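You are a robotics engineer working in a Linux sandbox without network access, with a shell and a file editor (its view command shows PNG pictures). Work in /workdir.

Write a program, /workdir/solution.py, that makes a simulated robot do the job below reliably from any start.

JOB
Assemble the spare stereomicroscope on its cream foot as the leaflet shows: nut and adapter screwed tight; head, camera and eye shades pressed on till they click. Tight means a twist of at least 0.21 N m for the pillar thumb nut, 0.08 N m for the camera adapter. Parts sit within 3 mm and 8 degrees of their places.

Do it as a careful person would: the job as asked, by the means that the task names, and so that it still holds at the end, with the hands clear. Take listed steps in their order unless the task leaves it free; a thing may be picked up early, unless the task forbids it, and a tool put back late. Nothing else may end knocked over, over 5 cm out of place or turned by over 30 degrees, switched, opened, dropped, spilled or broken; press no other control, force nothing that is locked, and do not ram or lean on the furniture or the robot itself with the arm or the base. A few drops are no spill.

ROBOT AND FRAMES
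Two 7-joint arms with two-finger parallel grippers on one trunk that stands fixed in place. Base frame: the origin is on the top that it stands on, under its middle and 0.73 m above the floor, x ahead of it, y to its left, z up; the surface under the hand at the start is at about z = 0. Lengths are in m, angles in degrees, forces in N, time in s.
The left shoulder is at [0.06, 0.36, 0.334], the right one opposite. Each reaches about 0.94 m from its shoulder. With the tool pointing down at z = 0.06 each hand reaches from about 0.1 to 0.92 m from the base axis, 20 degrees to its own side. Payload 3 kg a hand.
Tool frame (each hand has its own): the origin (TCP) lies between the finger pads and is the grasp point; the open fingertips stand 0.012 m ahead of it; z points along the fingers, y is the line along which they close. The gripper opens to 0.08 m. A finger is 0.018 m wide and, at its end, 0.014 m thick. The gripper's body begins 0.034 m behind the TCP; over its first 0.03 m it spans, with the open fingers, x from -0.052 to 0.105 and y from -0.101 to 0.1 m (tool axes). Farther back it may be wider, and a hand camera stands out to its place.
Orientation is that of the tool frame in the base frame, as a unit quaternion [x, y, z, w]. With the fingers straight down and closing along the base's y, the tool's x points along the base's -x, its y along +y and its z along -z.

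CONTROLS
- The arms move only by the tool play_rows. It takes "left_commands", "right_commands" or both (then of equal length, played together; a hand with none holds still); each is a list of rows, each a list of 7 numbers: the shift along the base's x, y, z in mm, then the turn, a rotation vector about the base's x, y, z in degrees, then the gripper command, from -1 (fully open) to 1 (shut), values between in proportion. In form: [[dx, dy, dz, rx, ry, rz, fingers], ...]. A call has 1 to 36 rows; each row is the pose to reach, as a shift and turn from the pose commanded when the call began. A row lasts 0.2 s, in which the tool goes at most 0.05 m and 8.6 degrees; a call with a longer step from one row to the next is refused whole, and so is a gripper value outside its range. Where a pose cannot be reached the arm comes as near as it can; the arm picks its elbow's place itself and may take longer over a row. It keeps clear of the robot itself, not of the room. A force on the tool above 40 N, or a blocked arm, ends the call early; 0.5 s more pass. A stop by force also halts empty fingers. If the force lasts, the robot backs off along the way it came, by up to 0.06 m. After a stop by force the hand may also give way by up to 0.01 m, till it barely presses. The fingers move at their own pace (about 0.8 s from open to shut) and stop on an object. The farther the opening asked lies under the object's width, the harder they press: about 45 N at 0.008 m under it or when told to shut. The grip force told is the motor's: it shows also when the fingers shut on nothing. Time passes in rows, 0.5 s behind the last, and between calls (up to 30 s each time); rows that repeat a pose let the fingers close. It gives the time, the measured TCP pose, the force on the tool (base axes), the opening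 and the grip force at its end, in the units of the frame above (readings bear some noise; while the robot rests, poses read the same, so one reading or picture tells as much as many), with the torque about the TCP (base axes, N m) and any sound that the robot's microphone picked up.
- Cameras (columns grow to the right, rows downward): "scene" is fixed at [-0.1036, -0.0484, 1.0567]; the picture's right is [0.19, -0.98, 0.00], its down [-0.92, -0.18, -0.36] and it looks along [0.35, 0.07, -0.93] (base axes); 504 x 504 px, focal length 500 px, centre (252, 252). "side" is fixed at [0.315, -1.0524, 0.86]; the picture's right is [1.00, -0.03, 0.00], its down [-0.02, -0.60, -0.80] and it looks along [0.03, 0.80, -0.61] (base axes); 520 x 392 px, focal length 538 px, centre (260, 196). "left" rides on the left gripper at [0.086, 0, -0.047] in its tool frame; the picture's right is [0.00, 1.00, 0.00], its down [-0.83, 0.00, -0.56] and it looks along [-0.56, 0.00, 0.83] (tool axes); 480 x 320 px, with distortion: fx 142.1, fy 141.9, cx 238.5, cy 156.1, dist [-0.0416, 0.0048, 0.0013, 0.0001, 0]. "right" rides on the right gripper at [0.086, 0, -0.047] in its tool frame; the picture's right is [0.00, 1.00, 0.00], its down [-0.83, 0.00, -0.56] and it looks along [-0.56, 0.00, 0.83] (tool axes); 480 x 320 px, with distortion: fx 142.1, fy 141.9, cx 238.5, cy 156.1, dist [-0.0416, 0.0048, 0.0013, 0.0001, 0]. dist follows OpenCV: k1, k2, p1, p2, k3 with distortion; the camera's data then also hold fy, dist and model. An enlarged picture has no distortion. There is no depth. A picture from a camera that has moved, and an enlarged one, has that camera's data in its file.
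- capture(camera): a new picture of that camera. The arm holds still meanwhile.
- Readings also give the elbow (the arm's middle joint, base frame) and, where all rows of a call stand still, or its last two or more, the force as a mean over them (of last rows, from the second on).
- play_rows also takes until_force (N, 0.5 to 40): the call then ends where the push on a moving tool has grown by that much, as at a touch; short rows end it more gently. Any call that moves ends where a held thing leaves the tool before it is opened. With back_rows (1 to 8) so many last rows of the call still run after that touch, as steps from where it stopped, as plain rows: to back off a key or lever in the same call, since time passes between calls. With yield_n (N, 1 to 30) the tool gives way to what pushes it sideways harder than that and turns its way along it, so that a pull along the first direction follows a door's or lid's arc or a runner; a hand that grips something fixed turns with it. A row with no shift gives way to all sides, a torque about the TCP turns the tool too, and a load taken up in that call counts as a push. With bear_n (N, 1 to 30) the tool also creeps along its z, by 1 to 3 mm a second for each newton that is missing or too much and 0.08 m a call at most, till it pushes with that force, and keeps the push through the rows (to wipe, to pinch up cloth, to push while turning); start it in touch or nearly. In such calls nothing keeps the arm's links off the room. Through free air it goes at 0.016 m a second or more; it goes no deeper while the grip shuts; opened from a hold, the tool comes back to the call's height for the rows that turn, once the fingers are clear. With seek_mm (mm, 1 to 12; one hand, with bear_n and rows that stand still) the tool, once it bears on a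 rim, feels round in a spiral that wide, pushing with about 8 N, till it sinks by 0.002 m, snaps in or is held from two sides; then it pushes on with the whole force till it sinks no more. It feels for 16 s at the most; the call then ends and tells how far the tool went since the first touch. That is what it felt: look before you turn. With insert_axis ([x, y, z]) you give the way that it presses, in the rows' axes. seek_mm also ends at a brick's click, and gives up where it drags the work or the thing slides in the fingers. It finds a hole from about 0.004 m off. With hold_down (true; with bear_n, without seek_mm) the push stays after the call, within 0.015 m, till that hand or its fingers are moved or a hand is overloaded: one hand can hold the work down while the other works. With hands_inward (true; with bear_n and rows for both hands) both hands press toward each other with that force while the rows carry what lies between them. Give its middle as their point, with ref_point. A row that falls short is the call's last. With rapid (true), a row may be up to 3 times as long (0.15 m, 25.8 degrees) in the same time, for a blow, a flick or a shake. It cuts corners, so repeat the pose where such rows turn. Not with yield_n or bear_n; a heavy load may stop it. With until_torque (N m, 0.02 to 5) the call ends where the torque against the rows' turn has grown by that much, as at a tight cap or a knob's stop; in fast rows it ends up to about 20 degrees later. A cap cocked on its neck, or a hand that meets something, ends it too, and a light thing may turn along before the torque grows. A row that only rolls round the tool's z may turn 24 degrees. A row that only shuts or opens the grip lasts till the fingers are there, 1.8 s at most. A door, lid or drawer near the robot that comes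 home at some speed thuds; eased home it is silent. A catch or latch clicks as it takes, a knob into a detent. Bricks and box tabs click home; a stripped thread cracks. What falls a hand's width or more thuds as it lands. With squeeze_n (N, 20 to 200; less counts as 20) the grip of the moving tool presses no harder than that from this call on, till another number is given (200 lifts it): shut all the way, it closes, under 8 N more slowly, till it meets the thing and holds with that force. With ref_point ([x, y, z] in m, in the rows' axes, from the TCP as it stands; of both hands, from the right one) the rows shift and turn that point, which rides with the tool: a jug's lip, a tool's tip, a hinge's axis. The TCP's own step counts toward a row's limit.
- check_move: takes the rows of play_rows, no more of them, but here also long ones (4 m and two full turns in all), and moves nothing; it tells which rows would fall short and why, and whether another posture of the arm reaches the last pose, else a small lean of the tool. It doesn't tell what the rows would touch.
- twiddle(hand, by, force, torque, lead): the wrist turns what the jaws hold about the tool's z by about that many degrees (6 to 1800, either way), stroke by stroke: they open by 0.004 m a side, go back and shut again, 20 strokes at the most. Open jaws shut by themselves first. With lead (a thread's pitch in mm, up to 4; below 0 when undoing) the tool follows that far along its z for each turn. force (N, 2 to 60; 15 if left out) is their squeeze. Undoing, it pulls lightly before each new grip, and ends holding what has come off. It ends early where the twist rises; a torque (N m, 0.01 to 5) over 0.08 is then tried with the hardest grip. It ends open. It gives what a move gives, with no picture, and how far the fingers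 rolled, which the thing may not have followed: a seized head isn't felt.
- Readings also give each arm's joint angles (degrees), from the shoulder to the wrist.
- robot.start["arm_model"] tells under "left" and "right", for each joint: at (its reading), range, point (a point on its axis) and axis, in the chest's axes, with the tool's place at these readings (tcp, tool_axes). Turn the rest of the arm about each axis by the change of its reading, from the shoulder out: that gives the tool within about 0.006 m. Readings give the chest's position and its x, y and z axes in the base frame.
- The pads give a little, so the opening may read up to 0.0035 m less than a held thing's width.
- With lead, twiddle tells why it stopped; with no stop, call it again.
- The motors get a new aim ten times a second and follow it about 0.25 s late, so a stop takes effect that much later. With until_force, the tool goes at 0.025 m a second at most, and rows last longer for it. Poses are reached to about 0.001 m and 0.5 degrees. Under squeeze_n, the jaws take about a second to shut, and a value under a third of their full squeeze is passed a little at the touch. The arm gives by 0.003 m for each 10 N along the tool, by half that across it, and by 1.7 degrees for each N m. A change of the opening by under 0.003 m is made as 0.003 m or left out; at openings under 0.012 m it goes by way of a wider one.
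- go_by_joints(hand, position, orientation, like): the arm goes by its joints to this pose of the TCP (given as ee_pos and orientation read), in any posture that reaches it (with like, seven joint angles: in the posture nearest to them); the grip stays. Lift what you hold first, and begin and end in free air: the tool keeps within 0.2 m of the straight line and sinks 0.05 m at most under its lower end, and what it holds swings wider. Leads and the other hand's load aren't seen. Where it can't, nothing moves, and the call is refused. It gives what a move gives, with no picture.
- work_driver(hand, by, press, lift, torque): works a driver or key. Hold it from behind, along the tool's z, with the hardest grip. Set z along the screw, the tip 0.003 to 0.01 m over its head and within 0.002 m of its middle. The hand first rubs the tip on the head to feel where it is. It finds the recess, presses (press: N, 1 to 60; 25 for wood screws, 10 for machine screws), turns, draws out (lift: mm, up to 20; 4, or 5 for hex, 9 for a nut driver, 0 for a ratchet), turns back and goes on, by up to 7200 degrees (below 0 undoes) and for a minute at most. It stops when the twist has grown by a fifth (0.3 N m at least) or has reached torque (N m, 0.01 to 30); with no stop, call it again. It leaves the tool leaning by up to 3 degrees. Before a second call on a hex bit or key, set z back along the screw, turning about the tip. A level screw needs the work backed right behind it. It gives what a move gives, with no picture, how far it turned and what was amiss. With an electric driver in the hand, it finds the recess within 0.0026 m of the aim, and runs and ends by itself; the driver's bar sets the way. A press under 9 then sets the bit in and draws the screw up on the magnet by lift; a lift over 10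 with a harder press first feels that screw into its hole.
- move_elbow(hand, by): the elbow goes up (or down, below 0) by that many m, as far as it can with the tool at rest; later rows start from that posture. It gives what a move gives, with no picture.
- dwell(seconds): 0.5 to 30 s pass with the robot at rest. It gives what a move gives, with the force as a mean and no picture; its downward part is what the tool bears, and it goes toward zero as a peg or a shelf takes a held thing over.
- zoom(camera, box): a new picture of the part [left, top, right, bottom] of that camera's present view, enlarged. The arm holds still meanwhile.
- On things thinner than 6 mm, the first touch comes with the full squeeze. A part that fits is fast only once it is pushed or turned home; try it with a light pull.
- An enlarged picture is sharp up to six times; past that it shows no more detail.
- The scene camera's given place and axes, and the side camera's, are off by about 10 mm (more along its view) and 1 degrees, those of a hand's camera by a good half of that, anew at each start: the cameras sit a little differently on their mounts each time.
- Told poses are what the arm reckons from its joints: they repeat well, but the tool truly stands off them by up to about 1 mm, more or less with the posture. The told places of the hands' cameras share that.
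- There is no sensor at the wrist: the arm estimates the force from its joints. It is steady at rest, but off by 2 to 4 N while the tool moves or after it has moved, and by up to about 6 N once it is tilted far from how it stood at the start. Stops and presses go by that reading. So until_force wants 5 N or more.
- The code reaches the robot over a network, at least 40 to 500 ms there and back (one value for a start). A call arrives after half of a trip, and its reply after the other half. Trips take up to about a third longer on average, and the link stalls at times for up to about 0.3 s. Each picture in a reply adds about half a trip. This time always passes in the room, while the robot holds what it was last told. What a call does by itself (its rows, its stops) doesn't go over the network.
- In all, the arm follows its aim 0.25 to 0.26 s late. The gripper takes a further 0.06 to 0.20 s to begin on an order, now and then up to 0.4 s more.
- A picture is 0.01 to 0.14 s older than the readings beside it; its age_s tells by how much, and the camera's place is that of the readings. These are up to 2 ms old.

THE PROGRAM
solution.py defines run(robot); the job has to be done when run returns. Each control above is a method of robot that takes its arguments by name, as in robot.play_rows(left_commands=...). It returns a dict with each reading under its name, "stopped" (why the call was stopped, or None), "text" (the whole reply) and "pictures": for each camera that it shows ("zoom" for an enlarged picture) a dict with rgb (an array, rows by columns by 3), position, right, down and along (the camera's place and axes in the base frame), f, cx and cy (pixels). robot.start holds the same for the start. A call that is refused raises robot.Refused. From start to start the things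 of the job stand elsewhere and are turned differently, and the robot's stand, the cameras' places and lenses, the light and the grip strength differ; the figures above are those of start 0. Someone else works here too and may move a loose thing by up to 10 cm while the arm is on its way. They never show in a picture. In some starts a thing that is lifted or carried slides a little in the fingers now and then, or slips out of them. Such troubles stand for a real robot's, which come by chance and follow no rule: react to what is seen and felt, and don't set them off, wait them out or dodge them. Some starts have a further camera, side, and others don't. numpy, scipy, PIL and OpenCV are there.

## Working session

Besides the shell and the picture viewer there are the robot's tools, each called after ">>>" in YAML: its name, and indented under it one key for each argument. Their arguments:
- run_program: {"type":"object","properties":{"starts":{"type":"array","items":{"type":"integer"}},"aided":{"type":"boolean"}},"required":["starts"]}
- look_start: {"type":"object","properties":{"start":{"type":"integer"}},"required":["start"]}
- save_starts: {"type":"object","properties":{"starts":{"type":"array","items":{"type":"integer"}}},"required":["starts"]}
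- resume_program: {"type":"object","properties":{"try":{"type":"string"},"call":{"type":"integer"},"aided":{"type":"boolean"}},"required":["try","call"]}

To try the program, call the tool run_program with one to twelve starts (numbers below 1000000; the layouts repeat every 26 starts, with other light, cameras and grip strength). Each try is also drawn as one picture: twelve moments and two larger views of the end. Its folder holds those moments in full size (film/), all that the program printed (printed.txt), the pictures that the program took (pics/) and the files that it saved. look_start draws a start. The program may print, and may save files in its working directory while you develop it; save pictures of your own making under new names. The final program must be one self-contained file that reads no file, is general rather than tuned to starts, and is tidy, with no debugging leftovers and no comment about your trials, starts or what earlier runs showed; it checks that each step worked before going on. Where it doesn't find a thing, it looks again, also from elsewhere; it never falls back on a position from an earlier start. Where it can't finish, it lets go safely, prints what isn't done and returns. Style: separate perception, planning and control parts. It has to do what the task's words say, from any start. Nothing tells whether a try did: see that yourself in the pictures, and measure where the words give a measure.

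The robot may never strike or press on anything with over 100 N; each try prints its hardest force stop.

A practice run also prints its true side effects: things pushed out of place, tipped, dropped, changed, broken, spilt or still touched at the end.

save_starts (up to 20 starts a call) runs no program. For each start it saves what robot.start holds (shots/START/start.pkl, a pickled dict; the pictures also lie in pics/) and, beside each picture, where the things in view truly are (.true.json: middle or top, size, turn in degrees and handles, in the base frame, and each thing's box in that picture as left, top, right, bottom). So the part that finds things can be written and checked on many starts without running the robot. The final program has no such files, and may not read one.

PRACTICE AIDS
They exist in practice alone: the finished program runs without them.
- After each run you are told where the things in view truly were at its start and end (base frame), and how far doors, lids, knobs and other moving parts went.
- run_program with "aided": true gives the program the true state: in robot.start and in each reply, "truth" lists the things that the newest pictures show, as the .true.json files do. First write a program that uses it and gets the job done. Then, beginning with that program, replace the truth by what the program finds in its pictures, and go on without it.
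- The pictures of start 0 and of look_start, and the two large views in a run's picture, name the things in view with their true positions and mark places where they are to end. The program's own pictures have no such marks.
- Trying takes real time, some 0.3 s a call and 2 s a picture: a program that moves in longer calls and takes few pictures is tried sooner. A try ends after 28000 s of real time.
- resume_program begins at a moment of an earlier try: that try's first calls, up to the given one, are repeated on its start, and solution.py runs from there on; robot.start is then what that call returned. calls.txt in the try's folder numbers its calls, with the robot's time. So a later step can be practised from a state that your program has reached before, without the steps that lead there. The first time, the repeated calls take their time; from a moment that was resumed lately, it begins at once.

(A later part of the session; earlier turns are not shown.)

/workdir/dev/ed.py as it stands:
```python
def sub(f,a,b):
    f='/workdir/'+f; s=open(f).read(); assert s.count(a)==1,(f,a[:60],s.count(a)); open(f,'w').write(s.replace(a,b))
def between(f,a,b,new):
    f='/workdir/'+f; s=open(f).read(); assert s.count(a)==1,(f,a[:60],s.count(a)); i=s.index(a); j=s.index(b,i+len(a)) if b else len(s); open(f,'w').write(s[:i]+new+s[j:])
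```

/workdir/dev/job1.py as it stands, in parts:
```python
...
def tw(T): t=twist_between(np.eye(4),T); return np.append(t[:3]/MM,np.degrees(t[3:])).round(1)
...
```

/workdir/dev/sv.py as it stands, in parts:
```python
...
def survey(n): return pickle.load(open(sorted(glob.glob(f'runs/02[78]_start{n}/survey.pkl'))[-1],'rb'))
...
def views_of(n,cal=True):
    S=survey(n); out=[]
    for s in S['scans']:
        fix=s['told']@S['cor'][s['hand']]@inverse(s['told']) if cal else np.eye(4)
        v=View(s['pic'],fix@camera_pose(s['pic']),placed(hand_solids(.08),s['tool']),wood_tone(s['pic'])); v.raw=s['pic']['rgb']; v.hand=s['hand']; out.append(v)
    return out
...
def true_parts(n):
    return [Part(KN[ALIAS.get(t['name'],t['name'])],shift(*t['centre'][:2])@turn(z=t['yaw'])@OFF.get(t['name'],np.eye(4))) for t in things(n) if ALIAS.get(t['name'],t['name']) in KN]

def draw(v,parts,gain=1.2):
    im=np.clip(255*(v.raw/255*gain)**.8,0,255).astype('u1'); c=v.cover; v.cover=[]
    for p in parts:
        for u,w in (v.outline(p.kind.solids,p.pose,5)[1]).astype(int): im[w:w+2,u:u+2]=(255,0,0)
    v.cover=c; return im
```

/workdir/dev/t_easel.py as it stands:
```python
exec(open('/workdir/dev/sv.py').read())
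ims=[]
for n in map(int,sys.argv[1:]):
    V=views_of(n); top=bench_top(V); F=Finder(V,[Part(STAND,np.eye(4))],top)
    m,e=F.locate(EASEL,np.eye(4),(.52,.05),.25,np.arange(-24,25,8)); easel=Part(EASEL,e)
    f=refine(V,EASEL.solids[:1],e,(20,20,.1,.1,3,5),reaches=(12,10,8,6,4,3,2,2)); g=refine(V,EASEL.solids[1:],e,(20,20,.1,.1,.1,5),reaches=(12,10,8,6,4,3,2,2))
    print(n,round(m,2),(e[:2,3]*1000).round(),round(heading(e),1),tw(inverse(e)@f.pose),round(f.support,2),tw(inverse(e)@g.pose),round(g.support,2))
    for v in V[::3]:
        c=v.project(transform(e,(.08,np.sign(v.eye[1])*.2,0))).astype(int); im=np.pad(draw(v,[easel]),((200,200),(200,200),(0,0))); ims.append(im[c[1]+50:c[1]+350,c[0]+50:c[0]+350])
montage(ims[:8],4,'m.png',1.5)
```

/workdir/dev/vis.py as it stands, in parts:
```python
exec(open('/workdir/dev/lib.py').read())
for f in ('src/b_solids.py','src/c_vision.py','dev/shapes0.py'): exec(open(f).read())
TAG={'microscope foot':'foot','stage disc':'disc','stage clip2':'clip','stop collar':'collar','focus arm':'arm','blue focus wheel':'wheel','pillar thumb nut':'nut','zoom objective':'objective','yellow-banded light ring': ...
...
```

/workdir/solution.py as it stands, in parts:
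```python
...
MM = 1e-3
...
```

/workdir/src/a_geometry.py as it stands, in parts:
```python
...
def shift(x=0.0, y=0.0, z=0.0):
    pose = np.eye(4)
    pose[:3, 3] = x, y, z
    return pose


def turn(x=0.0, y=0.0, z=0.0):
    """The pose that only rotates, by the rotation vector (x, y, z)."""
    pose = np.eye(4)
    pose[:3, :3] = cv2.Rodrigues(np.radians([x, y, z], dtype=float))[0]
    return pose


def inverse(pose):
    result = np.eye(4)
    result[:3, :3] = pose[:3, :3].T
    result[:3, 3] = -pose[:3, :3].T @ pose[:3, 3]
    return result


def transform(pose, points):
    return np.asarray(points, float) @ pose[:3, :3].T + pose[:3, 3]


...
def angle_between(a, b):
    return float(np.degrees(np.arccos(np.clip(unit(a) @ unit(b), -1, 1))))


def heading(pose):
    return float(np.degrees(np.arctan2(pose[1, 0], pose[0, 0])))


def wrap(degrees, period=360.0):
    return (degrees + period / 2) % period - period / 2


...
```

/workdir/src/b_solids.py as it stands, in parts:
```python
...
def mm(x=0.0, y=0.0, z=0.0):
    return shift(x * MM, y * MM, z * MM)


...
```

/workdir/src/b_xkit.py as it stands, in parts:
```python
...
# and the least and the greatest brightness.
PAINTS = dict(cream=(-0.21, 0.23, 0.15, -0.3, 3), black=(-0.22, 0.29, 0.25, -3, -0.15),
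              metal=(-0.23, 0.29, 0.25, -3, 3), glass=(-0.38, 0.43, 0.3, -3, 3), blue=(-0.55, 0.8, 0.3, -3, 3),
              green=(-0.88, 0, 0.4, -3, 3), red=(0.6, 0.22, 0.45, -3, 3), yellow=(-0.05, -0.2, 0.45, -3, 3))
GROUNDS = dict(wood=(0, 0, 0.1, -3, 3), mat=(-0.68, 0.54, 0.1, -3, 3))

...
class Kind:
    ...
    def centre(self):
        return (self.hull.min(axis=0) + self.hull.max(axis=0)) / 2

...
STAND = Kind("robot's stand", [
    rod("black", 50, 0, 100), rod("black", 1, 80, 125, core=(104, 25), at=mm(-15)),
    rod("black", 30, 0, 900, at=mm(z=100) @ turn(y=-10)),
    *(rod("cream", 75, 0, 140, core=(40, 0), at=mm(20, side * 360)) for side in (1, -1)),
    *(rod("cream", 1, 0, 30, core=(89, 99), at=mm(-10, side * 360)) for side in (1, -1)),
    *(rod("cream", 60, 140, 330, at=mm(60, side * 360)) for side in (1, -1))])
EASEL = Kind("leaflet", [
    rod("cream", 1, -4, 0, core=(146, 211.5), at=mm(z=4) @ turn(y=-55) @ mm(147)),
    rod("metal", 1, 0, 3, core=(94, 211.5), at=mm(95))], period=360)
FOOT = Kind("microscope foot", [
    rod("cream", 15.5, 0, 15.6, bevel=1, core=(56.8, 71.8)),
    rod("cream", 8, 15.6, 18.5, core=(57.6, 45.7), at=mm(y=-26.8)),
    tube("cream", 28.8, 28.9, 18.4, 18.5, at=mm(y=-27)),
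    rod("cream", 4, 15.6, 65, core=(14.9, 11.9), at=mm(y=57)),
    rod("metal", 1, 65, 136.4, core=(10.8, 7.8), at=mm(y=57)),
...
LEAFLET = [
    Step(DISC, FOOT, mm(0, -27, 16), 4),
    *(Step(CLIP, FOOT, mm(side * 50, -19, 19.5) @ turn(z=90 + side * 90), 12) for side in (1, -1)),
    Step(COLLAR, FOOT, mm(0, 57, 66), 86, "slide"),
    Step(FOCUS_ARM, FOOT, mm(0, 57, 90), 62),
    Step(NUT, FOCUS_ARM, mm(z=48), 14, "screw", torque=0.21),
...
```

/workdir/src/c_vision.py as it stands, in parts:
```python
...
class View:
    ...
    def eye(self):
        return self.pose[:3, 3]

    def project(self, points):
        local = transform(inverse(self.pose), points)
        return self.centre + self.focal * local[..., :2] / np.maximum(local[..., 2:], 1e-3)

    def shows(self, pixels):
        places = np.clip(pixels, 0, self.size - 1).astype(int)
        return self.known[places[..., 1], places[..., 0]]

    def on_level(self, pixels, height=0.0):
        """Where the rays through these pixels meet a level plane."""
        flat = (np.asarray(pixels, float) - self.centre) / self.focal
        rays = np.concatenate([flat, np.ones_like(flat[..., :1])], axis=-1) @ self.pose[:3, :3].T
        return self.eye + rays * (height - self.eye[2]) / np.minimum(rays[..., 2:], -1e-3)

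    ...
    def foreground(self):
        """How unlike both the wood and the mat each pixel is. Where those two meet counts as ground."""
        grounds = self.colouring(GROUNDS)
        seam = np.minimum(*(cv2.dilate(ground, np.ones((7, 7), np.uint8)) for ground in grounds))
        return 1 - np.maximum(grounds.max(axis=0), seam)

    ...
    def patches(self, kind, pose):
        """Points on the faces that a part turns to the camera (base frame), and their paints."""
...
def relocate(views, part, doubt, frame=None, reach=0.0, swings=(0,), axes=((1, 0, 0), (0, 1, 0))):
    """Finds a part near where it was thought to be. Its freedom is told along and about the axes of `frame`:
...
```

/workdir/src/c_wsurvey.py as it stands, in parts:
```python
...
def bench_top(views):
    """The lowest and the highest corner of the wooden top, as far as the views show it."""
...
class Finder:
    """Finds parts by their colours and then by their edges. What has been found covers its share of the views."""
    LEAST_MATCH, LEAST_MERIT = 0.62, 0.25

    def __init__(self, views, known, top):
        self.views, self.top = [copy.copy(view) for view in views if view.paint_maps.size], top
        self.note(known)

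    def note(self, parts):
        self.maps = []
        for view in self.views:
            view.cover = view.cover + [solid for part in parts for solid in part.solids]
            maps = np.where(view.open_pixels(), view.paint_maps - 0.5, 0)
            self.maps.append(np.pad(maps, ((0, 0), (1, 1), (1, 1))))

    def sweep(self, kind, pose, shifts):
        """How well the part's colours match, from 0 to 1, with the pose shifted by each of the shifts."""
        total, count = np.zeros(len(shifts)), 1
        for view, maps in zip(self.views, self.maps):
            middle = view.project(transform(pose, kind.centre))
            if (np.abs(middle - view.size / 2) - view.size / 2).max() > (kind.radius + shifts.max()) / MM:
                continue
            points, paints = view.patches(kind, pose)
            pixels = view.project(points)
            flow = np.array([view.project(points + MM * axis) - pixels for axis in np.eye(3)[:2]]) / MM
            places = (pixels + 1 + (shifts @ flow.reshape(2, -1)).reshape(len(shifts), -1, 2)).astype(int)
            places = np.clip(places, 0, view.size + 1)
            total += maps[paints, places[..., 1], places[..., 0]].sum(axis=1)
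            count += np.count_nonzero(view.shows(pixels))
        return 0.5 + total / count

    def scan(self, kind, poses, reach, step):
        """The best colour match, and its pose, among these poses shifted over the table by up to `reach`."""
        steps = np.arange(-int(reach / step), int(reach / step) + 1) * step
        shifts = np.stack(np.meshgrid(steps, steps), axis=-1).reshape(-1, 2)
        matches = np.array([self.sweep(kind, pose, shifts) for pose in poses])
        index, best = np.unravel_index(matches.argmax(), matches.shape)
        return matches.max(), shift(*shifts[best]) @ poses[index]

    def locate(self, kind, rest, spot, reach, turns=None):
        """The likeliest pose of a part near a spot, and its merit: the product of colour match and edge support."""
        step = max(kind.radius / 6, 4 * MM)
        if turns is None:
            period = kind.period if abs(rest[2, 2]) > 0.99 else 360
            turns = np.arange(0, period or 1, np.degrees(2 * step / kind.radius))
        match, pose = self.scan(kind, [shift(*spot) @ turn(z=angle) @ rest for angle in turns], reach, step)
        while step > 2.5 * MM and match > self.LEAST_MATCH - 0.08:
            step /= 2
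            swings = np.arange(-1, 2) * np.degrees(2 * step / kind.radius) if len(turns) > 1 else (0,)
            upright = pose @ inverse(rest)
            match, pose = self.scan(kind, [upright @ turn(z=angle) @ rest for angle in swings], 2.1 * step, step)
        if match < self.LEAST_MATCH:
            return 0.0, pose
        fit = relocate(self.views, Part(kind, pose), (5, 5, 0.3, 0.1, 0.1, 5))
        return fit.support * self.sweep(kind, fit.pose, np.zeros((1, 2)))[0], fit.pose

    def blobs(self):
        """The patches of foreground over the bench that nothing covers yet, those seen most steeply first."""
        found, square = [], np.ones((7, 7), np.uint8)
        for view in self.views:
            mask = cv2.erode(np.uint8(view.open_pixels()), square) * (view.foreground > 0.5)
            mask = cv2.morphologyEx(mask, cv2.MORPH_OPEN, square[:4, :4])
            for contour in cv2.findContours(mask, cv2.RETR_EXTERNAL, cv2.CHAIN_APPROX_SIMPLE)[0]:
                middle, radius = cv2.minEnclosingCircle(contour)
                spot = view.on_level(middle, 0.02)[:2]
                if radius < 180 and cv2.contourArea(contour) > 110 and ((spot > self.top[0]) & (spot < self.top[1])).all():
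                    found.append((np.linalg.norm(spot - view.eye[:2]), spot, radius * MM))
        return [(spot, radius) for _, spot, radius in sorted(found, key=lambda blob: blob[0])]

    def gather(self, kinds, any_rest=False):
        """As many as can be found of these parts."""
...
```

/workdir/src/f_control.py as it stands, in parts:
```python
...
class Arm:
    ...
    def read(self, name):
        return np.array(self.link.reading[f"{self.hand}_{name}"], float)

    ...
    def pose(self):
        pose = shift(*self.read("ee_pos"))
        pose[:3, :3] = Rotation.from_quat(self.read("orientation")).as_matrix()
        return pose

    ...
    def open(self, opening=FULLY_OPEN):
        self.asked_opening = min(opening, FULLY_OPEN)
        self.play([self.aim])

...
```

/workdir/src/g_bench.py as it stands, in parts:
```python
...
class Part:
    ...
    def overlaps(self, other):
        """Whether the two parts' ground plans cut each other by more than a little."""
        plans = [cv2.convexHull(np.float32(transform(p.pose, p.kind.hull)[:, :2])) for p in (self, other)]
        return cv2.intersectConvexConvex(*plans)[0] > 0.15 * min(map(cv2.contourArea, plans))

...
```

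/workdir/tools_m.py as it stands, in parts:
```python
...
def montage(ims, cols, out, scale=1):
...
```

View /workdir/m.png

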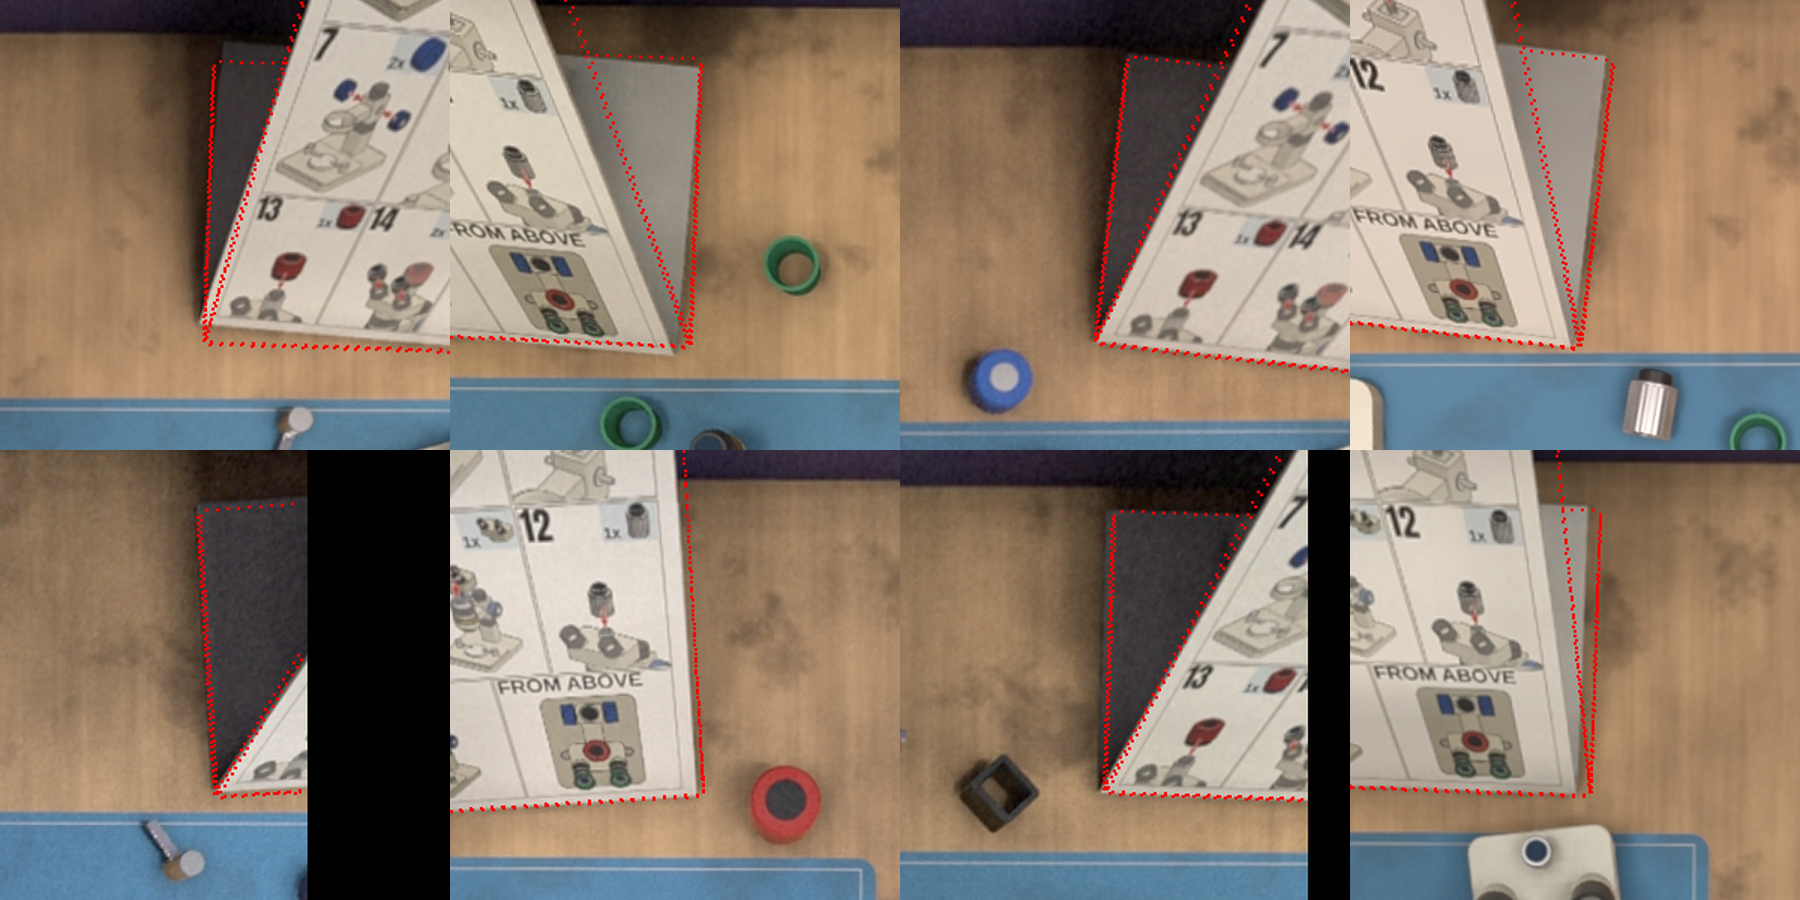

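```bash
cd /workdir && export OMP_NUM_THREADS=1 OPENBLAS_NUM_THREADS=1; python3 - <<'E'
exec(open('/workdir/dev/ed.py').read())
sub('src/b_xkit.py','core=(146, 211.5), at=mm(z=4) @ turn(y=-55) @ mm(147))','core=(149, 210), at=mm(z=4) @ turn(y=-62) @ mm(150))')
sub('src/b_xkit.py','core=(94, 211.5)','core=(94, 210)')
E
python3 dev/t_easel.py 0 1 4 5 2 3 6 7 8 9 10 11 12 2>&1 | cut -c1-200
cat > dev/t_find.py <<'E'
exec(open('/workdir/dev/sv.py').read())
ims=[]
for n in map(int,sys.argv[1:]):
    t=time.time(); V=views_of(n,False); top=bench_top(V); F=Finder(V[2:],[Part(STAND,np.eye(4))],top)
    m,e0=F.locate(EASEL,np.eye(4),(.52,.05),.25,np.arange(-24,25,8)); F.note([Part(EASEL,e0)])
    foot=F.gather([FOOT]); t1=time.time()
    V=views_of(n); F=Finder(V,[Part(STAND,np.eye(4)),Part(FOOT,survey(n)['foot'])],top); m,e=F.locate(EASEL,np.eye(4),e0[:2,3],.05,heading(e0)+np.arange(-8,9,4)); easel=Part(EASEL,e); F.note([easel])
    P=F.gather([s.kind for s in LEAFLET]); T=true_parts(n); bad=[]
    for q in T:
        if q.kind is FOOT: continue
        c=[p for p in P if p.kind is q.kind]; p=min(c,key=lambda p:np.linalg.norm(p.centre-q.centre),default=None)
        d=np.linalg.norm(p.centre-q.centre)*1000 if p else 999
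        a=(abs(wrap(heading(inverse(q.pose)@p.pose),q.kind.period)) if q.kind.period else angle_between(p.pose[:3,2],q.pose[:3,2])) if p else 0
        if d>3 or a>5: bad.append((q.kind.name,round(d),round(a)))
    others=[m for m,c in F.candidates if not any(c.overlaps(p) and c.kind is p.kind for p in P)]
    rival=max([(round(float(m/p.merit),2),c.kind.name,p.kind.name) for m,c in F.candidates for p in P if c.kind is not p.kind and c.overlaps(p)])
    print(n,'easel',tw(inverse(e)@e0)[[0,1,5]],'foot',[(round(float(f.merit),2),tw(inverse(survey(n)['foot'])@f.pose)[[0,1,5]].tolist()) for f in foot],len(P),'min',min((round(float(p.merit),2),p.kind.name) for p in P),'false',round(max(others),2),rival,bad,round(t1-t,1),round(time.time()-t1,1))
    ims+=[draw(v,[easel]+P) for v in V]
montage(ims[:8],4,'m.png',.55)
E
(python3 dev/t_find.py 0 1 2 3 4 5 6 > /tmp/a.txt 2>&1 &  python3 dev/t_find.py 7 8 9 10 11 12 > /tmp/b.txt 2>&1; wait); cat /tmp/a.txt /tmp/b.txt | cut -c1-260
```

```text
0 0.45 [515.  62.] -4.7 [-0.4 -0.   0.  -0.   0.9  0. ] 0.51 [ 0.2  0.2  0.  -0.  -0.  -0. ] 0.47
1 0.54 [512.  -7.] -6.5 [-0.3 -0.6  0.  -0.1  0.6 -0.1] 0.69 [ 0.4  0.1  0.   0.  -0.  -0. ] 0.54
4 0.49 [ 512. -143.] 3.6 [-1.6 -0.4  0.1 -0.1  3.2  0.2] 0.74 [ 0.3  0.4  0.   0.  -0.  -0. ] 0.42
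5 0.54 [517. -73.] -1.8 [-0.9  0.2  0.  -0.   1.8  0.2] 0.73 [ 0.2  0.5 -0.   0.  -0.   0. ] 0.6
2 0.6 [508. 164.] 1.2 [-0.4 -0.1  0.   0.1  2.6  0. ] 0.87 [ 0.5 -0.1 -0.   0.  -0.  -0. ] 0.62
3 0.21 [498.  11.] 2.6 [ 6.1  4.8 -0.1 -0.   0.7 -2.4] 0.6 [ 6.6  5.6  0.   0.  -0.  -2.3] 0.52
6 0.57 [515.  35.] -4.1 [-0.5 -0.1  0.   0.   2.3  0. ] 0.74 [ 0.4 -0.1 -0.  -0.  -0.  -0. ] 0.55
7 0.51 [514. 141.] -5.3 [-0.5 -0.2 -0.  -0.1  0.7 -0.1] 0.65 [ 0.9  2.5  0.   0.  -0.  -0.2] 0.55
8 0.43 [509. -19.] 0.3 [-0.3  1.2  0.  -0.   0.4  0. ] 0.48 [ 0.3  3.5 -0.  -0.   0.1  0. ] 0.49
9 0.34 [497. -92.] 2.1 [ 2.8 -0.4  0.1 -0.  -0.9  0.5] 0.45 [ 3.2 -1.  -0.   0.   0.1  0.6] 0.42
10 0.65 [516. -97.] 2.5 [-0.6 -0.1  0.  -0.  -0.2  0.1] 0.82 [ 0.6 -0.3  0.   0.  -0.   0.1] 0.62
11 0.48 [496. -39.] 0.2 [-0.3  0.5  0.   0.1  0.2  0. ] 0.61 [ 0.4  1.7 -0.   0.   0.   0. ] 0.53
12 0.04 [457. 301.] -25.6 [ 5.7 -5.8  0.2 -0.  -2.4  1.3] 0.08 [ 3.6  0.8 -0.   0.  -0.  -0. ] 0.05
0 easel [ 2.8  1.2 -0.4] foot [] 16 min (0.35, 'camera adapter') false 0.66 (0.3, 'stage clip', 'binocular head') [('stop collar', 999, 0), ('focus wheel', 78, 0), ('light ring', 999, 0), ('eyepiece', 301, 0)] 1.3 36.7
1 easel [-101.7  -45.1   25.8] foot [] 13 min (0.33, 'eyepiece') false 0.64 (0.22, 'stage clip', 'focus arm') [('stop collar', 999, 0), ('light ring', 999, 0), ('eyepiece', 231, 0), ('pillar thumb nut', 999, 0), ('camera adapter', 999, 0)] 1.6 30.4
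2 easel [-24.7   8.1  12. ] foot [] 16 min (0.41, 'binocular head') false 0.7 (0.34, 'stage clip', 'focus arm') [('stop collar', 999, 0), ('eyepiece', 216, 0)] 1.5 32.3
3 easel [11.9  0.   0.2] foot [] 14 min (0.35, 'stop collar') false 0.79 (0.27, 'stage clip', 'binocular head') [('stage clip', 225, 92), ('focus arm', 999, 0), ('focus wheel', 273, 0), ('light ring', 999, 0), ('eyepiece', 82, 0), ('pillar thumb nut', 999, 0),
4 easel [ 2.8  6.6 -0.4] foot [(0.45, [8.4, 0.7, -0.1])] 16 min (0.27, 'pillar thumb nut') false 0.64 (0.61, 'camera adapter', 'focus arm') [('stage clip', 234, 129), ('stop collar', 999, 0), ('focus wheel', 378, 0), ('eyepiece', 278, 0)] 0.9 20.6
5 easel [ 2.4 -2.1  1.5] foot [(0.48, [1.4, 8.2, -0.4])] 13 min (0.33, 'stage clip') false 0.56 (0.41, 'stage clip', 'camera adapter') [('stop collar', 999, 0), ('light ring', 999, 0), ('zoom objective', 999, 0), ('pillar thumb nut', 999, 0), ('binocular head'
6 easel [-1.9  4.2  3. ] foot [(0.39, [-4.4, -4.8, 1.0])] 16 min (0.44, 'light ring') false 0.72 (0.55, 'stage clip', 'camera adapter') [('stop collar', 999, 0), ('focus wheel', 255, 0), ('eyepiece', 188, 0)] 1.0 27.8
7 easel [-68.5 -27.4  26.4] foot [] 17 min (0.42, 'eyepiece') false 0.71 (0.29, 'stage disc', 'binocular head') [('stop collar', 999, 0), ('eyepiece', 225, 0)] 1.6 52.5
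8 easel [ 6.1 12.6  0.7] foot [(0.36, [-5.0, 7.1, 0.9])] 11 min (0.31, 'camera adapter') false 0.74 (0.63, 'stage clip', 'camera adapter') [('stage clip', 406, 120), ('focus wheel', 480, 0), ('light ring', 999, 0), ('zoom objective', 999, 0), ('zoom ring', 999
9 easel [-83.7 -59.   27.1] foot [] 14 min (0.27, 'eyepiece') false 0.64 (0.43, 'stage clip', 'camera adapter') [('stage clip', 999, 0), ('stage clip', 999, 0), ('stop collar', 999, 0), ('focus wheel', 3, 0), ('light ring', 999, 0)] 1.7 24.2
10 easel [3.  1.  1.6] foot [(0.39, [-1.4, 3.9, -0.4])] 14 min (0.48, 'pillar thumb nut') false 0.69 (0.61, 'stage clip', 'camera adapter') [('stage clip', 204, 170), ('stop collar', 999, 0), ('focus arm', 999, 0), ('focus wheel', 355, 0), ('light ring', 999, 
11 easel [12.2  4.2 -1.8] foot [(0.38, [-3.1, 1.0, 0.1])] 15 min (0.31, 'eyepiece') false 0.66 (0.19, 'stage clip', 'stage disc') [('stage clip', 295, 34), ('focus wheel', 381, 0), ('light ring', 999, 0), ('zoom objective', 999, 0), ('binocular head', 999, 0)]
12 easel [ -3.1 -24.6  14.6] foot [] 16 min (0.35, 'stop collar') false 0.87 (0.24, 'stage clip', 'zoom objective') [('stop collar', 2, 5), ('focus arm', 4, 0), ('focus wheel', 3, 0), ('light ring', 999, 0), ('zoom ring', 999, 0), ('eyepiece', 234, 0)] 0.9 19.
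```

```bash
cd /workdir && export OMP_NUM_THREADS=1 OPENBLAS_NUM_THREADS=1; python3 - <<'E'
exec(open('/workdir/dev/ed.py').read())
sub('src/g_bench.py','p.kind.hull)[:, :2]))','p.kind.hull)[:, :2] / MM))')
f='src/c_wsurvey.py'
between(f,'    def sweep(self','    def blobs(','''    def sweep(self, kind, pose, shifts):
        """The number of a part's patches in the views and, for each shift of it, their surplus of matches."""
        surplus, count = np.zeros(len(shifts)), 1
        for view, maps in zip(self.views, self.maps):
            middle = view.project(transform(pose, kind.centre))
            if (np.abs(middle - view.size / 2) - view.size / 2).max() > (kind.radius + shifts.max()) / MM:
                continue
            points, paints = view.patches(kind, pose)
            pixels = view.project(points)
            flow = np.array([view.project(points + MM * axis) - pixels for axis in np.eye(3)[:2]]) / MM
            places = (pixels + 1 + (shifts @ flow.reshape(2, -1)).reshape(len(shifts), -1, 2)).astype(int)
            places = np.clip(places, 0, view.size + 1)
            surplus += maps[paints, places[..., 1], places[..., 0]].sum(axis=1)
            count += np.count_nonzero(view.shows(pixels))
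        return count, surplus

    def match(self, kind, pose):
        """How well the part's colours match the views, from 0 to 1."""
        count, surplus = self.sweep(kind, pose, np.zeros((1, 2)))
        return 0.5 + surplus[0] / count

    def scan(self, kind, poses, reach, step):
        """The pose that matches best, among these shifted over the table by up to `reach`."""
        steps = np.arange(-int(reach / step), int(reach / step) + 1) * step
        shifts = np.stack(np.meshgrid(steps, steps), axis=-1).reshape(-1, 2)
        surplus = np.array([self.sweep(kind, pose, shifts)[1] for pose in poses])
        index, best = np.unravel_index(surplus.argmax(), surplus.shape)
        return shift(*shifts[best]) @ poses[index]

    def locate(self, kind, rest, spot, reach, turns=None):
        """The likeliest pose of a part near a spot, and its merit: the product of colour match and edge support."""
        step = np.clip(kind.radius / 6, 4 * MM, 20 * MM)
        if turns is None:
            period = kind.period if abs(rest[2, 2]) > 0.99 else 360
            turns = np.arange(0, period or 1, np.degrees(2 * step / kind.radius))
        pose = self.scan(kind, [shift(*spot) @ turn(z=angle) @ rest for angle in turns], reach, step)
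        if self.match(kind, pose) < self.LEAST_MATCH - 0.05:
            return 0.0, pose
        while step > 2.5 * MM:
            step /= 2
            swings = np.arange(-2, 3) * np.degrees(step / kind.radius) if len(turns) > 1 else (0,)
            upright = pose @ inverse(rest)
            pose = self.scan(kind, [upright @ turn(z=angle) @ rest for angle in swings], 2.1 * step, step)
        if self.match(kind, pose) < self.LEAST_MATCH:
            return 0.0, pose
        fit = relocate(self.views, Part(kind, pose), (5, 5, 0.3, 0.1, 0.1, 5))
        return fit.support * self.match(kind, fit.pose), fit.pose

''')
sub('src/b_xkit.py','turn(y=-62)','turn(y=-61)')
s=open('/workdir/dev/t_find.py').read()
s=s.replace("F=Finder(V[2:],","F=Finder(V,").replace("np.arange(-24,25,8)); F.note([Part(EASEL,e0)])","np.arange(-24,25,6))").replace("foot=F.gather([FOOT]);","foot=[p for v in V[1:3] for p in Finder([v],[Part(STAND,np.eye(4)),Part(EASEL,e0)],top).gather([FOOT])];")
s=s.replace("print(n,'easel',","print(n,'easel',round(m,2),")
open('/workdir/dev/t_find.py','w').write(s)
E
cat > dev/find_all.sh <<'E'
cd /workdir; export OMP_NUM_THREADS=1 OPENBLAS_NUM_THREADS=1; (python3 dev/t_find.py 0 1 2 3 4 5 6 > /tmp/a.txt 2>&1 &  python3 dev/t_find.py 7 8 9 10 11 12 > /tmp/b.txt 2>&1; wait); cat /tmp/a.txt /tmp/b.txt | cut -c1-260
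E
bash dev/find_all.sh
```

```text
0 easel 0.46 [ 3.   1.1 -0.4] foot [] 16 min (0.33, 'eyepiece') false 0.35 (0.36, 'stage disc', 'binocular head') [('stop collar', 999, 0), ('light ring', 999, 0), ('camera adapter', 702, 165)] 3.0 38.4
1 easel 0.56 [ 4.9 -2.3  0.2] foot [] 13 min (0.33, 'eyepiece') false 0.17 (0.27, 'camera adapter', 'focus arm') [('stop collar', 999, 0), ('light ring', 999, 0), ('eyepiece', 231, 0), ('pillar thumb nut', 999, 0), ('camera adapter', 999, 0)] 3.4 28.0
2 easel 0.63 [-6.7  5.5 -3.9] foot [] 16 min (0.35, 'eye shade') false 0.27 (0.56, 'stage clip', 'camera adapter') [('stop collar', 999, 0), ('eyepiece', 216, 0)] 3.5 38.9
3 easel 0.54 [ 7.2 -3.2  2.4] foot [(0.42, [5.5, 6.3, 0.4]), (0.64, [-1.2, 9.4, 0.5])] 14 min (0.32, 'stop collar') false 0.18 (0.29, 'stage clip', 'binocular head') [('focus arm', 999, 0), ('light ring', 999, 0), ('pillar thumb nut', 999, 0), ('camera adapter
4 easel 0.48 [ 1.4 -4.6  0. ] foot [(0.26, [-2.1, -2.9, 179.6])] 15 min (0.27, 'pillar thumb nut') false 0.24 (0.61, 'camera adapter', 'focus arm') [('stage clip', 234, 130), ('stop collar', 999, 0), ('eyepiece', 278, 0)] 3.6 27.9
5 easel 0.56 [ 3.4 -4.4  3. ] foot [(0.28, [-1.7, -2.4, 180.0]), (0.31, [1.6, 8.8, 179.7])] 12 min (0.34, 'eyepiece') false 0.18 (0.4, 'stage clip', 'camera adapter') [('stage clip', 64, 17), ('stop collar', 999, 0), ('light ring', 999, 0), ('zoom objective', 
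6 easel 0.61 [-7.6 -7.3  3. ] foot [(0.56, [3.9, -2.2, -0.2]), (0.31, [-4.6, -2.9, -179.5])] 15 min (0.4, 'eyepiece') false 0.27 (0.58, 'stage clip', 'camera adapter') [('stop collar', 999, 0), ('light ring', 999, 0)] 2.6 28.2
7 easel 0.5 [ 5.1  9.5 -0.1] foot [] 17 min (0.3, 'eyepiece') false 0.24 (0.55, 'stage clip', 'camera adapter') [('stop collar', 999, 0), ('focus arm', 3, 0)] 3.1 55.4
8 easel 0.42 [ -8.1 -10.7   2.1] foot [] 11 min (0.26, 'eyepiece') false 0.23 (0.56, 'stage clip', 'camera adapter') [('stage clip', 406, 120), ('focus wheel', 480, 0), ('light ring', 999, 0), ('zoom objective', 999, 0), ('zoom ring', 999, 0), ('eyepiece', 441
9 easel 0.39 [ 1.   1.3 -0.4] foot [] 13 min (0.27, 'eyepiece') false 0.27 (0.51, 'stage clip', 'camera adapter') [('stage clip', 999, 0), ('stage clip', 999, 0), ('stop collar', 999, 0), ('focus wheel', 3, 0), ('light ring', 999, 0), ('zoom objective', 999, 0
10 easel 0.64 [  4.8 -10.7   1.4] foot [] 15 min (0.41, 'stop collar') false 0.31 (0.59, 'stage clip', 'camera adapter') [('focus arm', 999, 0), ('light ring', 999, 0), ('eyepiece', 277, 0)] 3.3 29.7
11 easel 0.52 [-8.9 -3.5 -0.7] foot [(0.29, [1.4, -5.1, 180.0])] 14 min (0.31, 'eyepiece') false 0.27 (0.49, 'stage clip', 'camera adapter') [('focus arm', 999, 0), ('light ring', 999, 0), ('zoom objective', 999, 0), ('binocular head', 999, 0)] 3.2 22.4
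12 easel 0.09 [-60.4  19.3 -13.7] foot [(0.6, [2.8, -4.6, 0.1]), (0.5, [6.8, 5.1, 0.2])] 14 min (0.26, 'eyepiece') false 0.24 (0.58, 'stage clip', 'camera adapter') [('stop collar', 999, 0), ('focus arm', 4, 0), ('focus wheel', 3, 0), ('light ring', 999, 0), (
```

```bash
cd /workdir && export OMP_NUM_THREADS=1 OPENBLAS_NUM_THREADS=1; cat > dev/t_match.py <<'E'
exec(open('/workdir/dev/sv.py').read())
D={}
for n in range(13):
    V=views_of(n); top=bench_top(V); F=Finder(V,[Part(STAND,np.eye(4))],top); F.note([Part(EASEL,F.locate(EASEL,np.eye(4),(.52,.05),.25,np.arange(-24,25,6))[1])]); B=F.blobs()
    for p in true_parts(n):
        f=relocate(V,p,(3,3,.3,.1,.1,3)); D.setdefault(p.kind.name,[]).append((F.match(p.kind,f.pose),f.support,min(np.linalg.norm(s-p.centre[:2]) for s,r in B)*1000))
    if n==8: montage([np.uint8(255*np.dstack([m[0,1:-1,1:-1]+.5,m[1,1:-1,1:-1]+.5,v.foreground])) for v,m in list(zip(V,F.maps))[1:3]]+[v.raw for v in V[1:3]],2,'m.png',.9)
for k,v in D.items(): v=np.array(v); print(k.ljust(18),*[np.percentile(v[:,i],(0,50,100)) for i in range(3)])
E
python3 dev/t_match.py
```

```text
microscope foot    [0.78 0.95 0.96] [0.52 0.64 0.74] [  0.44   7.5  180.86]
stage disc         [0.92 0.94 0.96] [0.57 0.68 0.81] [  0.58   3.83 129.59]
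stage clip         [0.59 0.82 0.91] [0.41 0.63 0.81] [  0.16   2.99 172.06]
stop collar        [0.42 0.58 0.71] [0.44 0.67 0.76] [ 0.47  1.55 60.8 ]
focus arm          [0.77 0.92 0.95] [0.46 0.57 0.61] [  1.42   5.15 111.88]
focus wheel        [0.66 0.82 0.87] [0.47 0.68 0.85] [  1.23   3.49 195.22]
light ring         [0.4  0.59 0.71] [0.55 0.64 0.72] [ 1.33  3.84 37.45]
zoom objective     [0.68 0.79 0.86] [0.48 0.61 0.81] [  1.27  14.81 122.95]
zoom ring          [0.68 0.83 0.91] [0.54 0.71 0.84] [  0.92   3.53 145.63]
eyepiece           [0.58 0.69 0.83] [0.32 0.51 0.75] [ 0.21  2.76 76.5 ]
pillar thumb nut   [0.59 0.75 0.91] [0.46 0.57 0.63] [  0.24   2.93 158.96]
binocular head     [0.85 0.88 0.91] [0.47 0.62 0.69] [  0.8    5.55 126.54]
camera adapter     [0.73 0.85 0.93] [0.45 0.51 0.68] [ 1.41  2.84 78.03]
```

View /workdir/m.png

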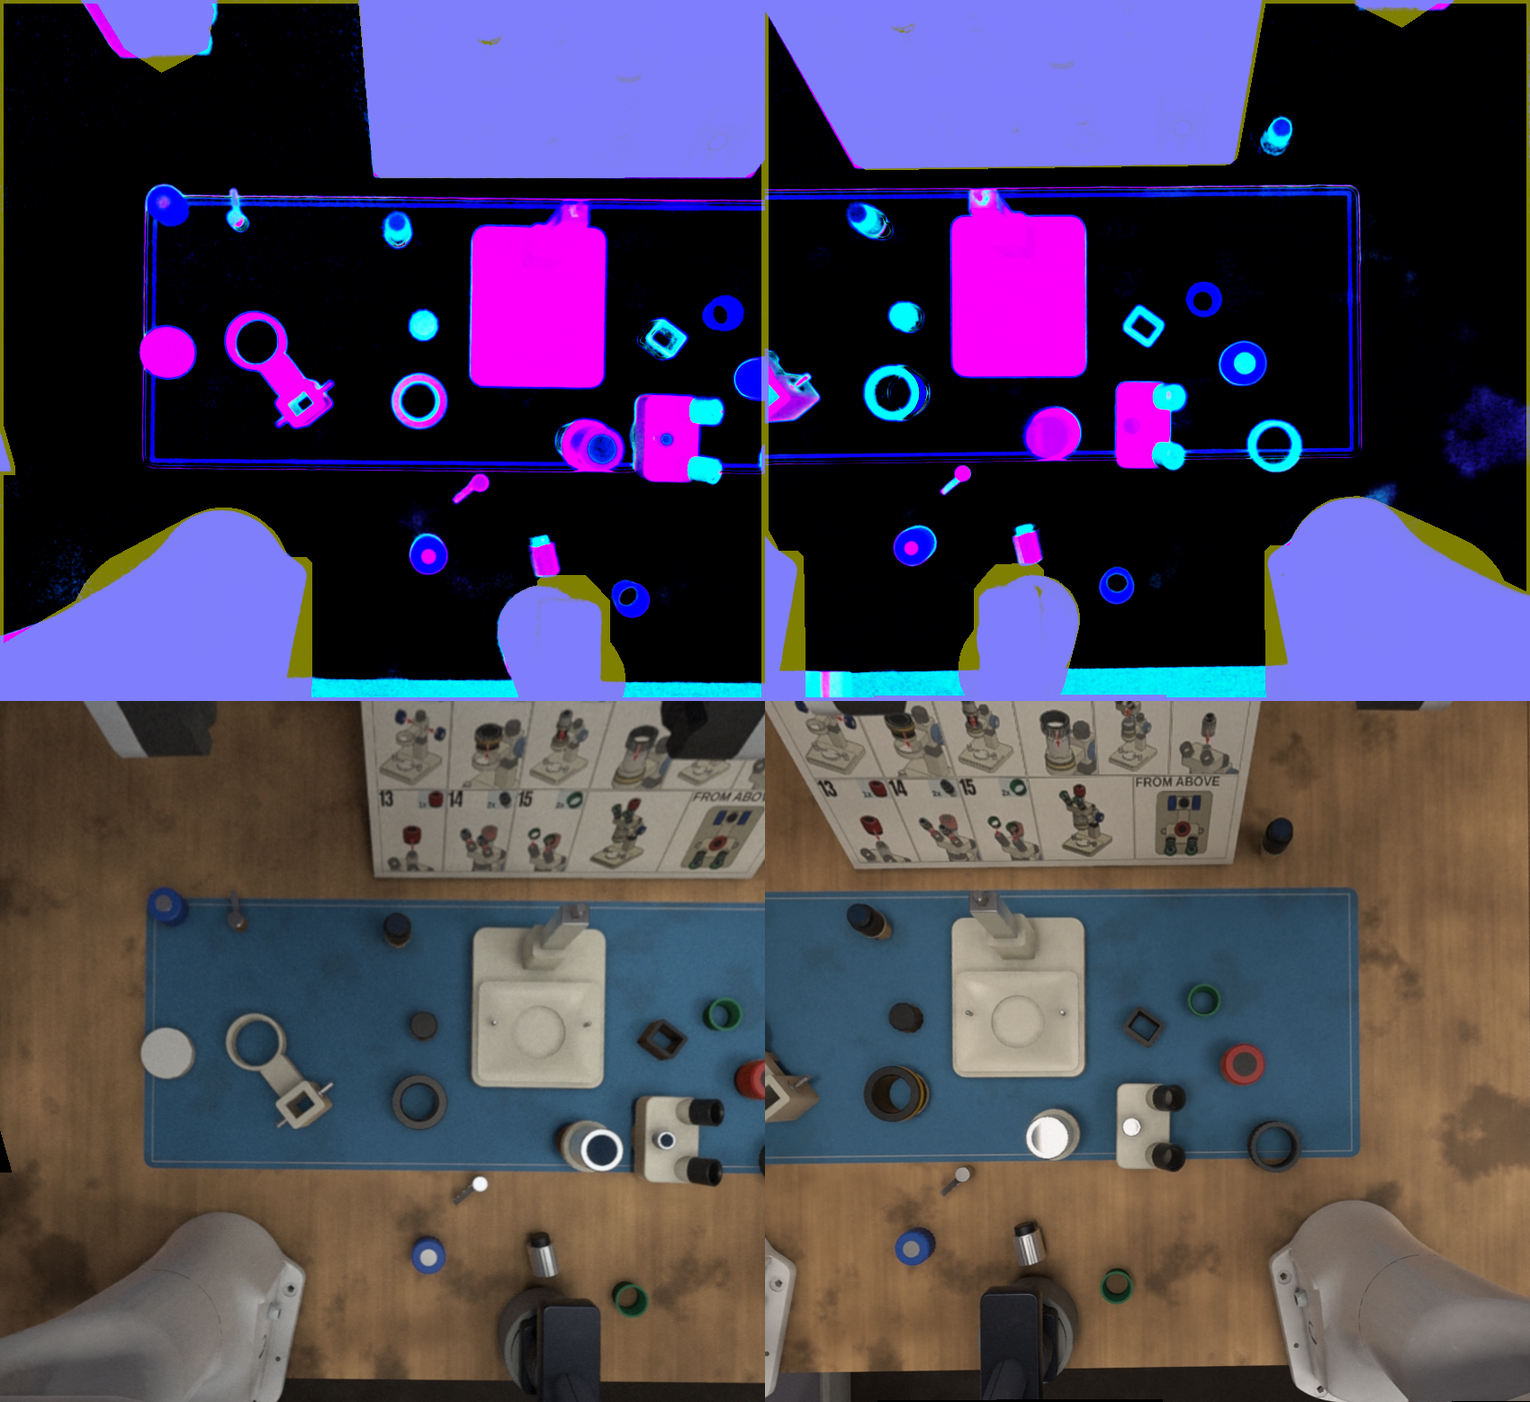

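```bash
cd /workdir && export OMP_NUM_THREADS=1 OPENBLAS_NUM_THREADS=1; python3 - <<'E'
exec(open('/workdir/dev/ed.py').read())
sub('src/b_xkit.py','black=(-0.22, 0.29, 0.25, -3, -0.15)','black=(-0.2, 0.25, 0.32, -3, 0.05)')
sub('src/b_xkit.py','GROUNDS = dict(wood=(0, 0, 0.1, -3, 3), mat=(-0.68, 0.54, 0.1, -3, 3))','GROUNDS = dict(wood=(0, 0, 0.1, -0.8, 3), mat=(-0.68, 0.54, 0.1, -0.9, 3), line=(-0.52, 0.46, 0.1, -0.45, 3))')
sub('src/c_vision.py','for ground in grounds))','for ground in grounds[:2]))')
between('src/c_wsurvey.py','            for contour in cv2.findContours','        return [(spot, radius) for','''            count, labels, sizes, _ = cv2.connectedComponentsWithStats(mask)
            for label in 1 + np.flatnonzero(sizes[1:, cv2.CC_STAT_AREA] > 110):
                middle, radius = cv2.minEnclosingCircle(cv2.findNonZero(np.uint8(labels == label)))
                spot = view.on_level(middle, 0.02)[:2]
                if radius < 180 and ((spot > self.top[0]) & (spot < self.top[1])).all():
                    found.append((np.linalg.norm(spot - view.eye[:2]), spot, radius * MM))
''')
sub('src/c_wsurvey.py','LEAST_MATCH, LEAST_MERIT = 0.62, 0.25','LEAST_MATCH, LEAST_MERIT = 0.55, 0.22')
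E
python3 dev/t_match.py; bash dev/find_all.sh
```

```text
microscope foot    [0.78 0.95 0.96] [0.52 0.64 0.74] [ 0.55  2.75 10.82]
stage disc         [0.91 0.94 0.96] [0.57 0.68 0.81] [0.53 3.1  4.94]
stage clip         [0.59 0.8  0.9 ] [0.41 0.63 0.81] [0.16 2.51 8.33]
stop collar        [0.56 0.8  0.86] [0.44 0.67 0.76] [0.62 2.23 4.53]
focus arm          [0.77 0.92 0.94] [0.46 0.57 0.61] [2.09 3.64 9.01]
focus wheel        [0.66 0.81 0.87] [0.47 0.68 0.85] [0.6  3.09 5.23]
light ring         [0.62 0.73 0.8 ] [0.55 0.64 0.72] [0.72 1.71 3.9 ]
zoom objective     [0.72 0.8  0.87] [0.48 0.61 0.81] [ 1.4   9.6  13.38]
zoom ring          [0.78 0.92 0.95] [0.54 0.71 0.84] [0.82 2.65 4.55]
eyepiece           [0.69 0.76 0.87] [0.32 0.51 0.75] [0.4  1.89 5.97]
pillar thumb nut   [0.78 0.9  0.94] [0.46 0.57 0.63] [0.11 3.15 6.13]
binocular head     [0.87 0.89 0.93] [0.47 0.62 0.69] [2.12 4.11 7.09]
camera adapter     [0.77 0.86 0.95] [0.45 0.51 0.68] [1.08 1.84 5.29]
0 easel 0.46 [ 3.   1.1 -0.4] foot [(0.3, [0.0, 0.6, -179.9])] 18 min (0.36, 'eye shade') false 0.37 (0.48, 'zoom ring', 'light ring') [('camera adapter', 702, 165)] 3.7 13.0
1 easel 0.56 [ 4.9 -2.3  0.2] foot [(0.29, [3.3, 4.1, -179.8]), (0.29, [0.8, 2.9, 179.9])] 18 min (0.36, 'eyepiece') false 0.26 (0.46, 'stop collar', 'camera adapter') [] 4.2 22.0
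2 easel 0.63 [-7.   8.2 -4.2] foot [(0.65, [2.3, -2.4, -0.1]), (0.33, [-18.0, 0.5, 0.3])] 17 min (0.28, 'eyepiece') false 0.26 (0.57, 'zoom ring', 'light ring') [('stop collar', 999, 0)] 3.6 19.0
3 easel 0.54 [ 7.2 -3.2  2.4] foot [(0.42, [5.5, 6.3, 0.4]), (0.64, [-1.2, 9.4, 0.5])] 18 min (0.41, 'eyepiece') false 0.21 (0.44, 'zoom ring', 'light ring') [] 4.1 14.5
4 easel 0.48 [ 1.4 -4.6  0. ] foot [(0.26, [-2.1, -2.9, 179.6]), (0.26, [8.2, -0.6, 179.7])] 18 min (0.34, 'focus arm') false 0.23 (0.55, 'stage clip', 'camera adapter') [] 3.7 24.1
5 easel 0.56 [ 0.7 -2.   1.9] foot [(0.28, [-1.7, -2.4, 180.0]), (0.31, [1.6, 8.9, 179.7])] 18 min (0.31, 'stage clip') false 0.22 (0.55, 'pillar thumb nut', 'eyepiece') [] 3.6 15.6
6 easel 0.61 [-7.8  0.8  2.9] foot [(0.56, [3.9, -2.2, -0.2]), (0.31, [-4.6, -2.9, -179.5])] 18 min (0.41, 'eyepiece') false 0.25 (0.52, 'stage clip', 'camera adapter') [] 3.9 17.9
7 easel 0.5 [ 5.1  9.5 -0.1] foot [(0.24, [-2.1, 4.2, -179.9]), (0.66, [-7.1, -1.1, 0.2])] 18 min (0.35, 'eyepiece') false 0.24 (0.58, 'stage clip', 'camera adapter') [('focus arm', 3, 0)] 4.0 22.1
8 easel 0.42 [ -8.1 -10.7   2.1] foot [(0.22, [-5.0, 7.4, -179.0])] 18 min (0.25, 'eyepiece') false 0.22 (0.7, 'pillar thumb nut', 'eyepiece') [] 4.0 16.0
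9 easel 0.39 [ 1.   1.3 -0.4] foot [(0.6, [-5.0, 2.9, 0.1]), (0.4, [4.1, -1.5, -1.0])] 18 min (0.24, 'stage clip') false 0.27 (0.74, 'pillar thumb nut', 'eyepiece') [('focus wheel', 3, 0)] 4.0 17.7
10 easel 0.44 [ 1.7 -9.6  0.6] foot [] 18 min (0.39, 'eyepiece') false 0.34 (0.74, 'stage clip', 'camera adapter') [('camera adapter', 2, 5)] 3.5 23.7
11 easel 0.52 [-8.9 -3.5 -0.7] foot [(0.29, [1.4, -5.1, 180.0])] 18 min (0.33, 'eyepiece') false 0.28 (0.56, 'pillar thumb nut', 'eyepiece') [] 3.7 22.0
12 easel 0.09 [-60.4  19.3 -13.7] foot [(0.28, [2.7, -4.6, -179.9]), (0.5, [6.8, 5.1, 0.2])] 18 min (0.29, 'eyepiece') false 0.25 (0.56, 'stage clip', 'camera adapter') [('stop collar', 3, 6), ('focus arm', 4, 0), ('focus wheel', 3, 0)] 3.9 25.0
```

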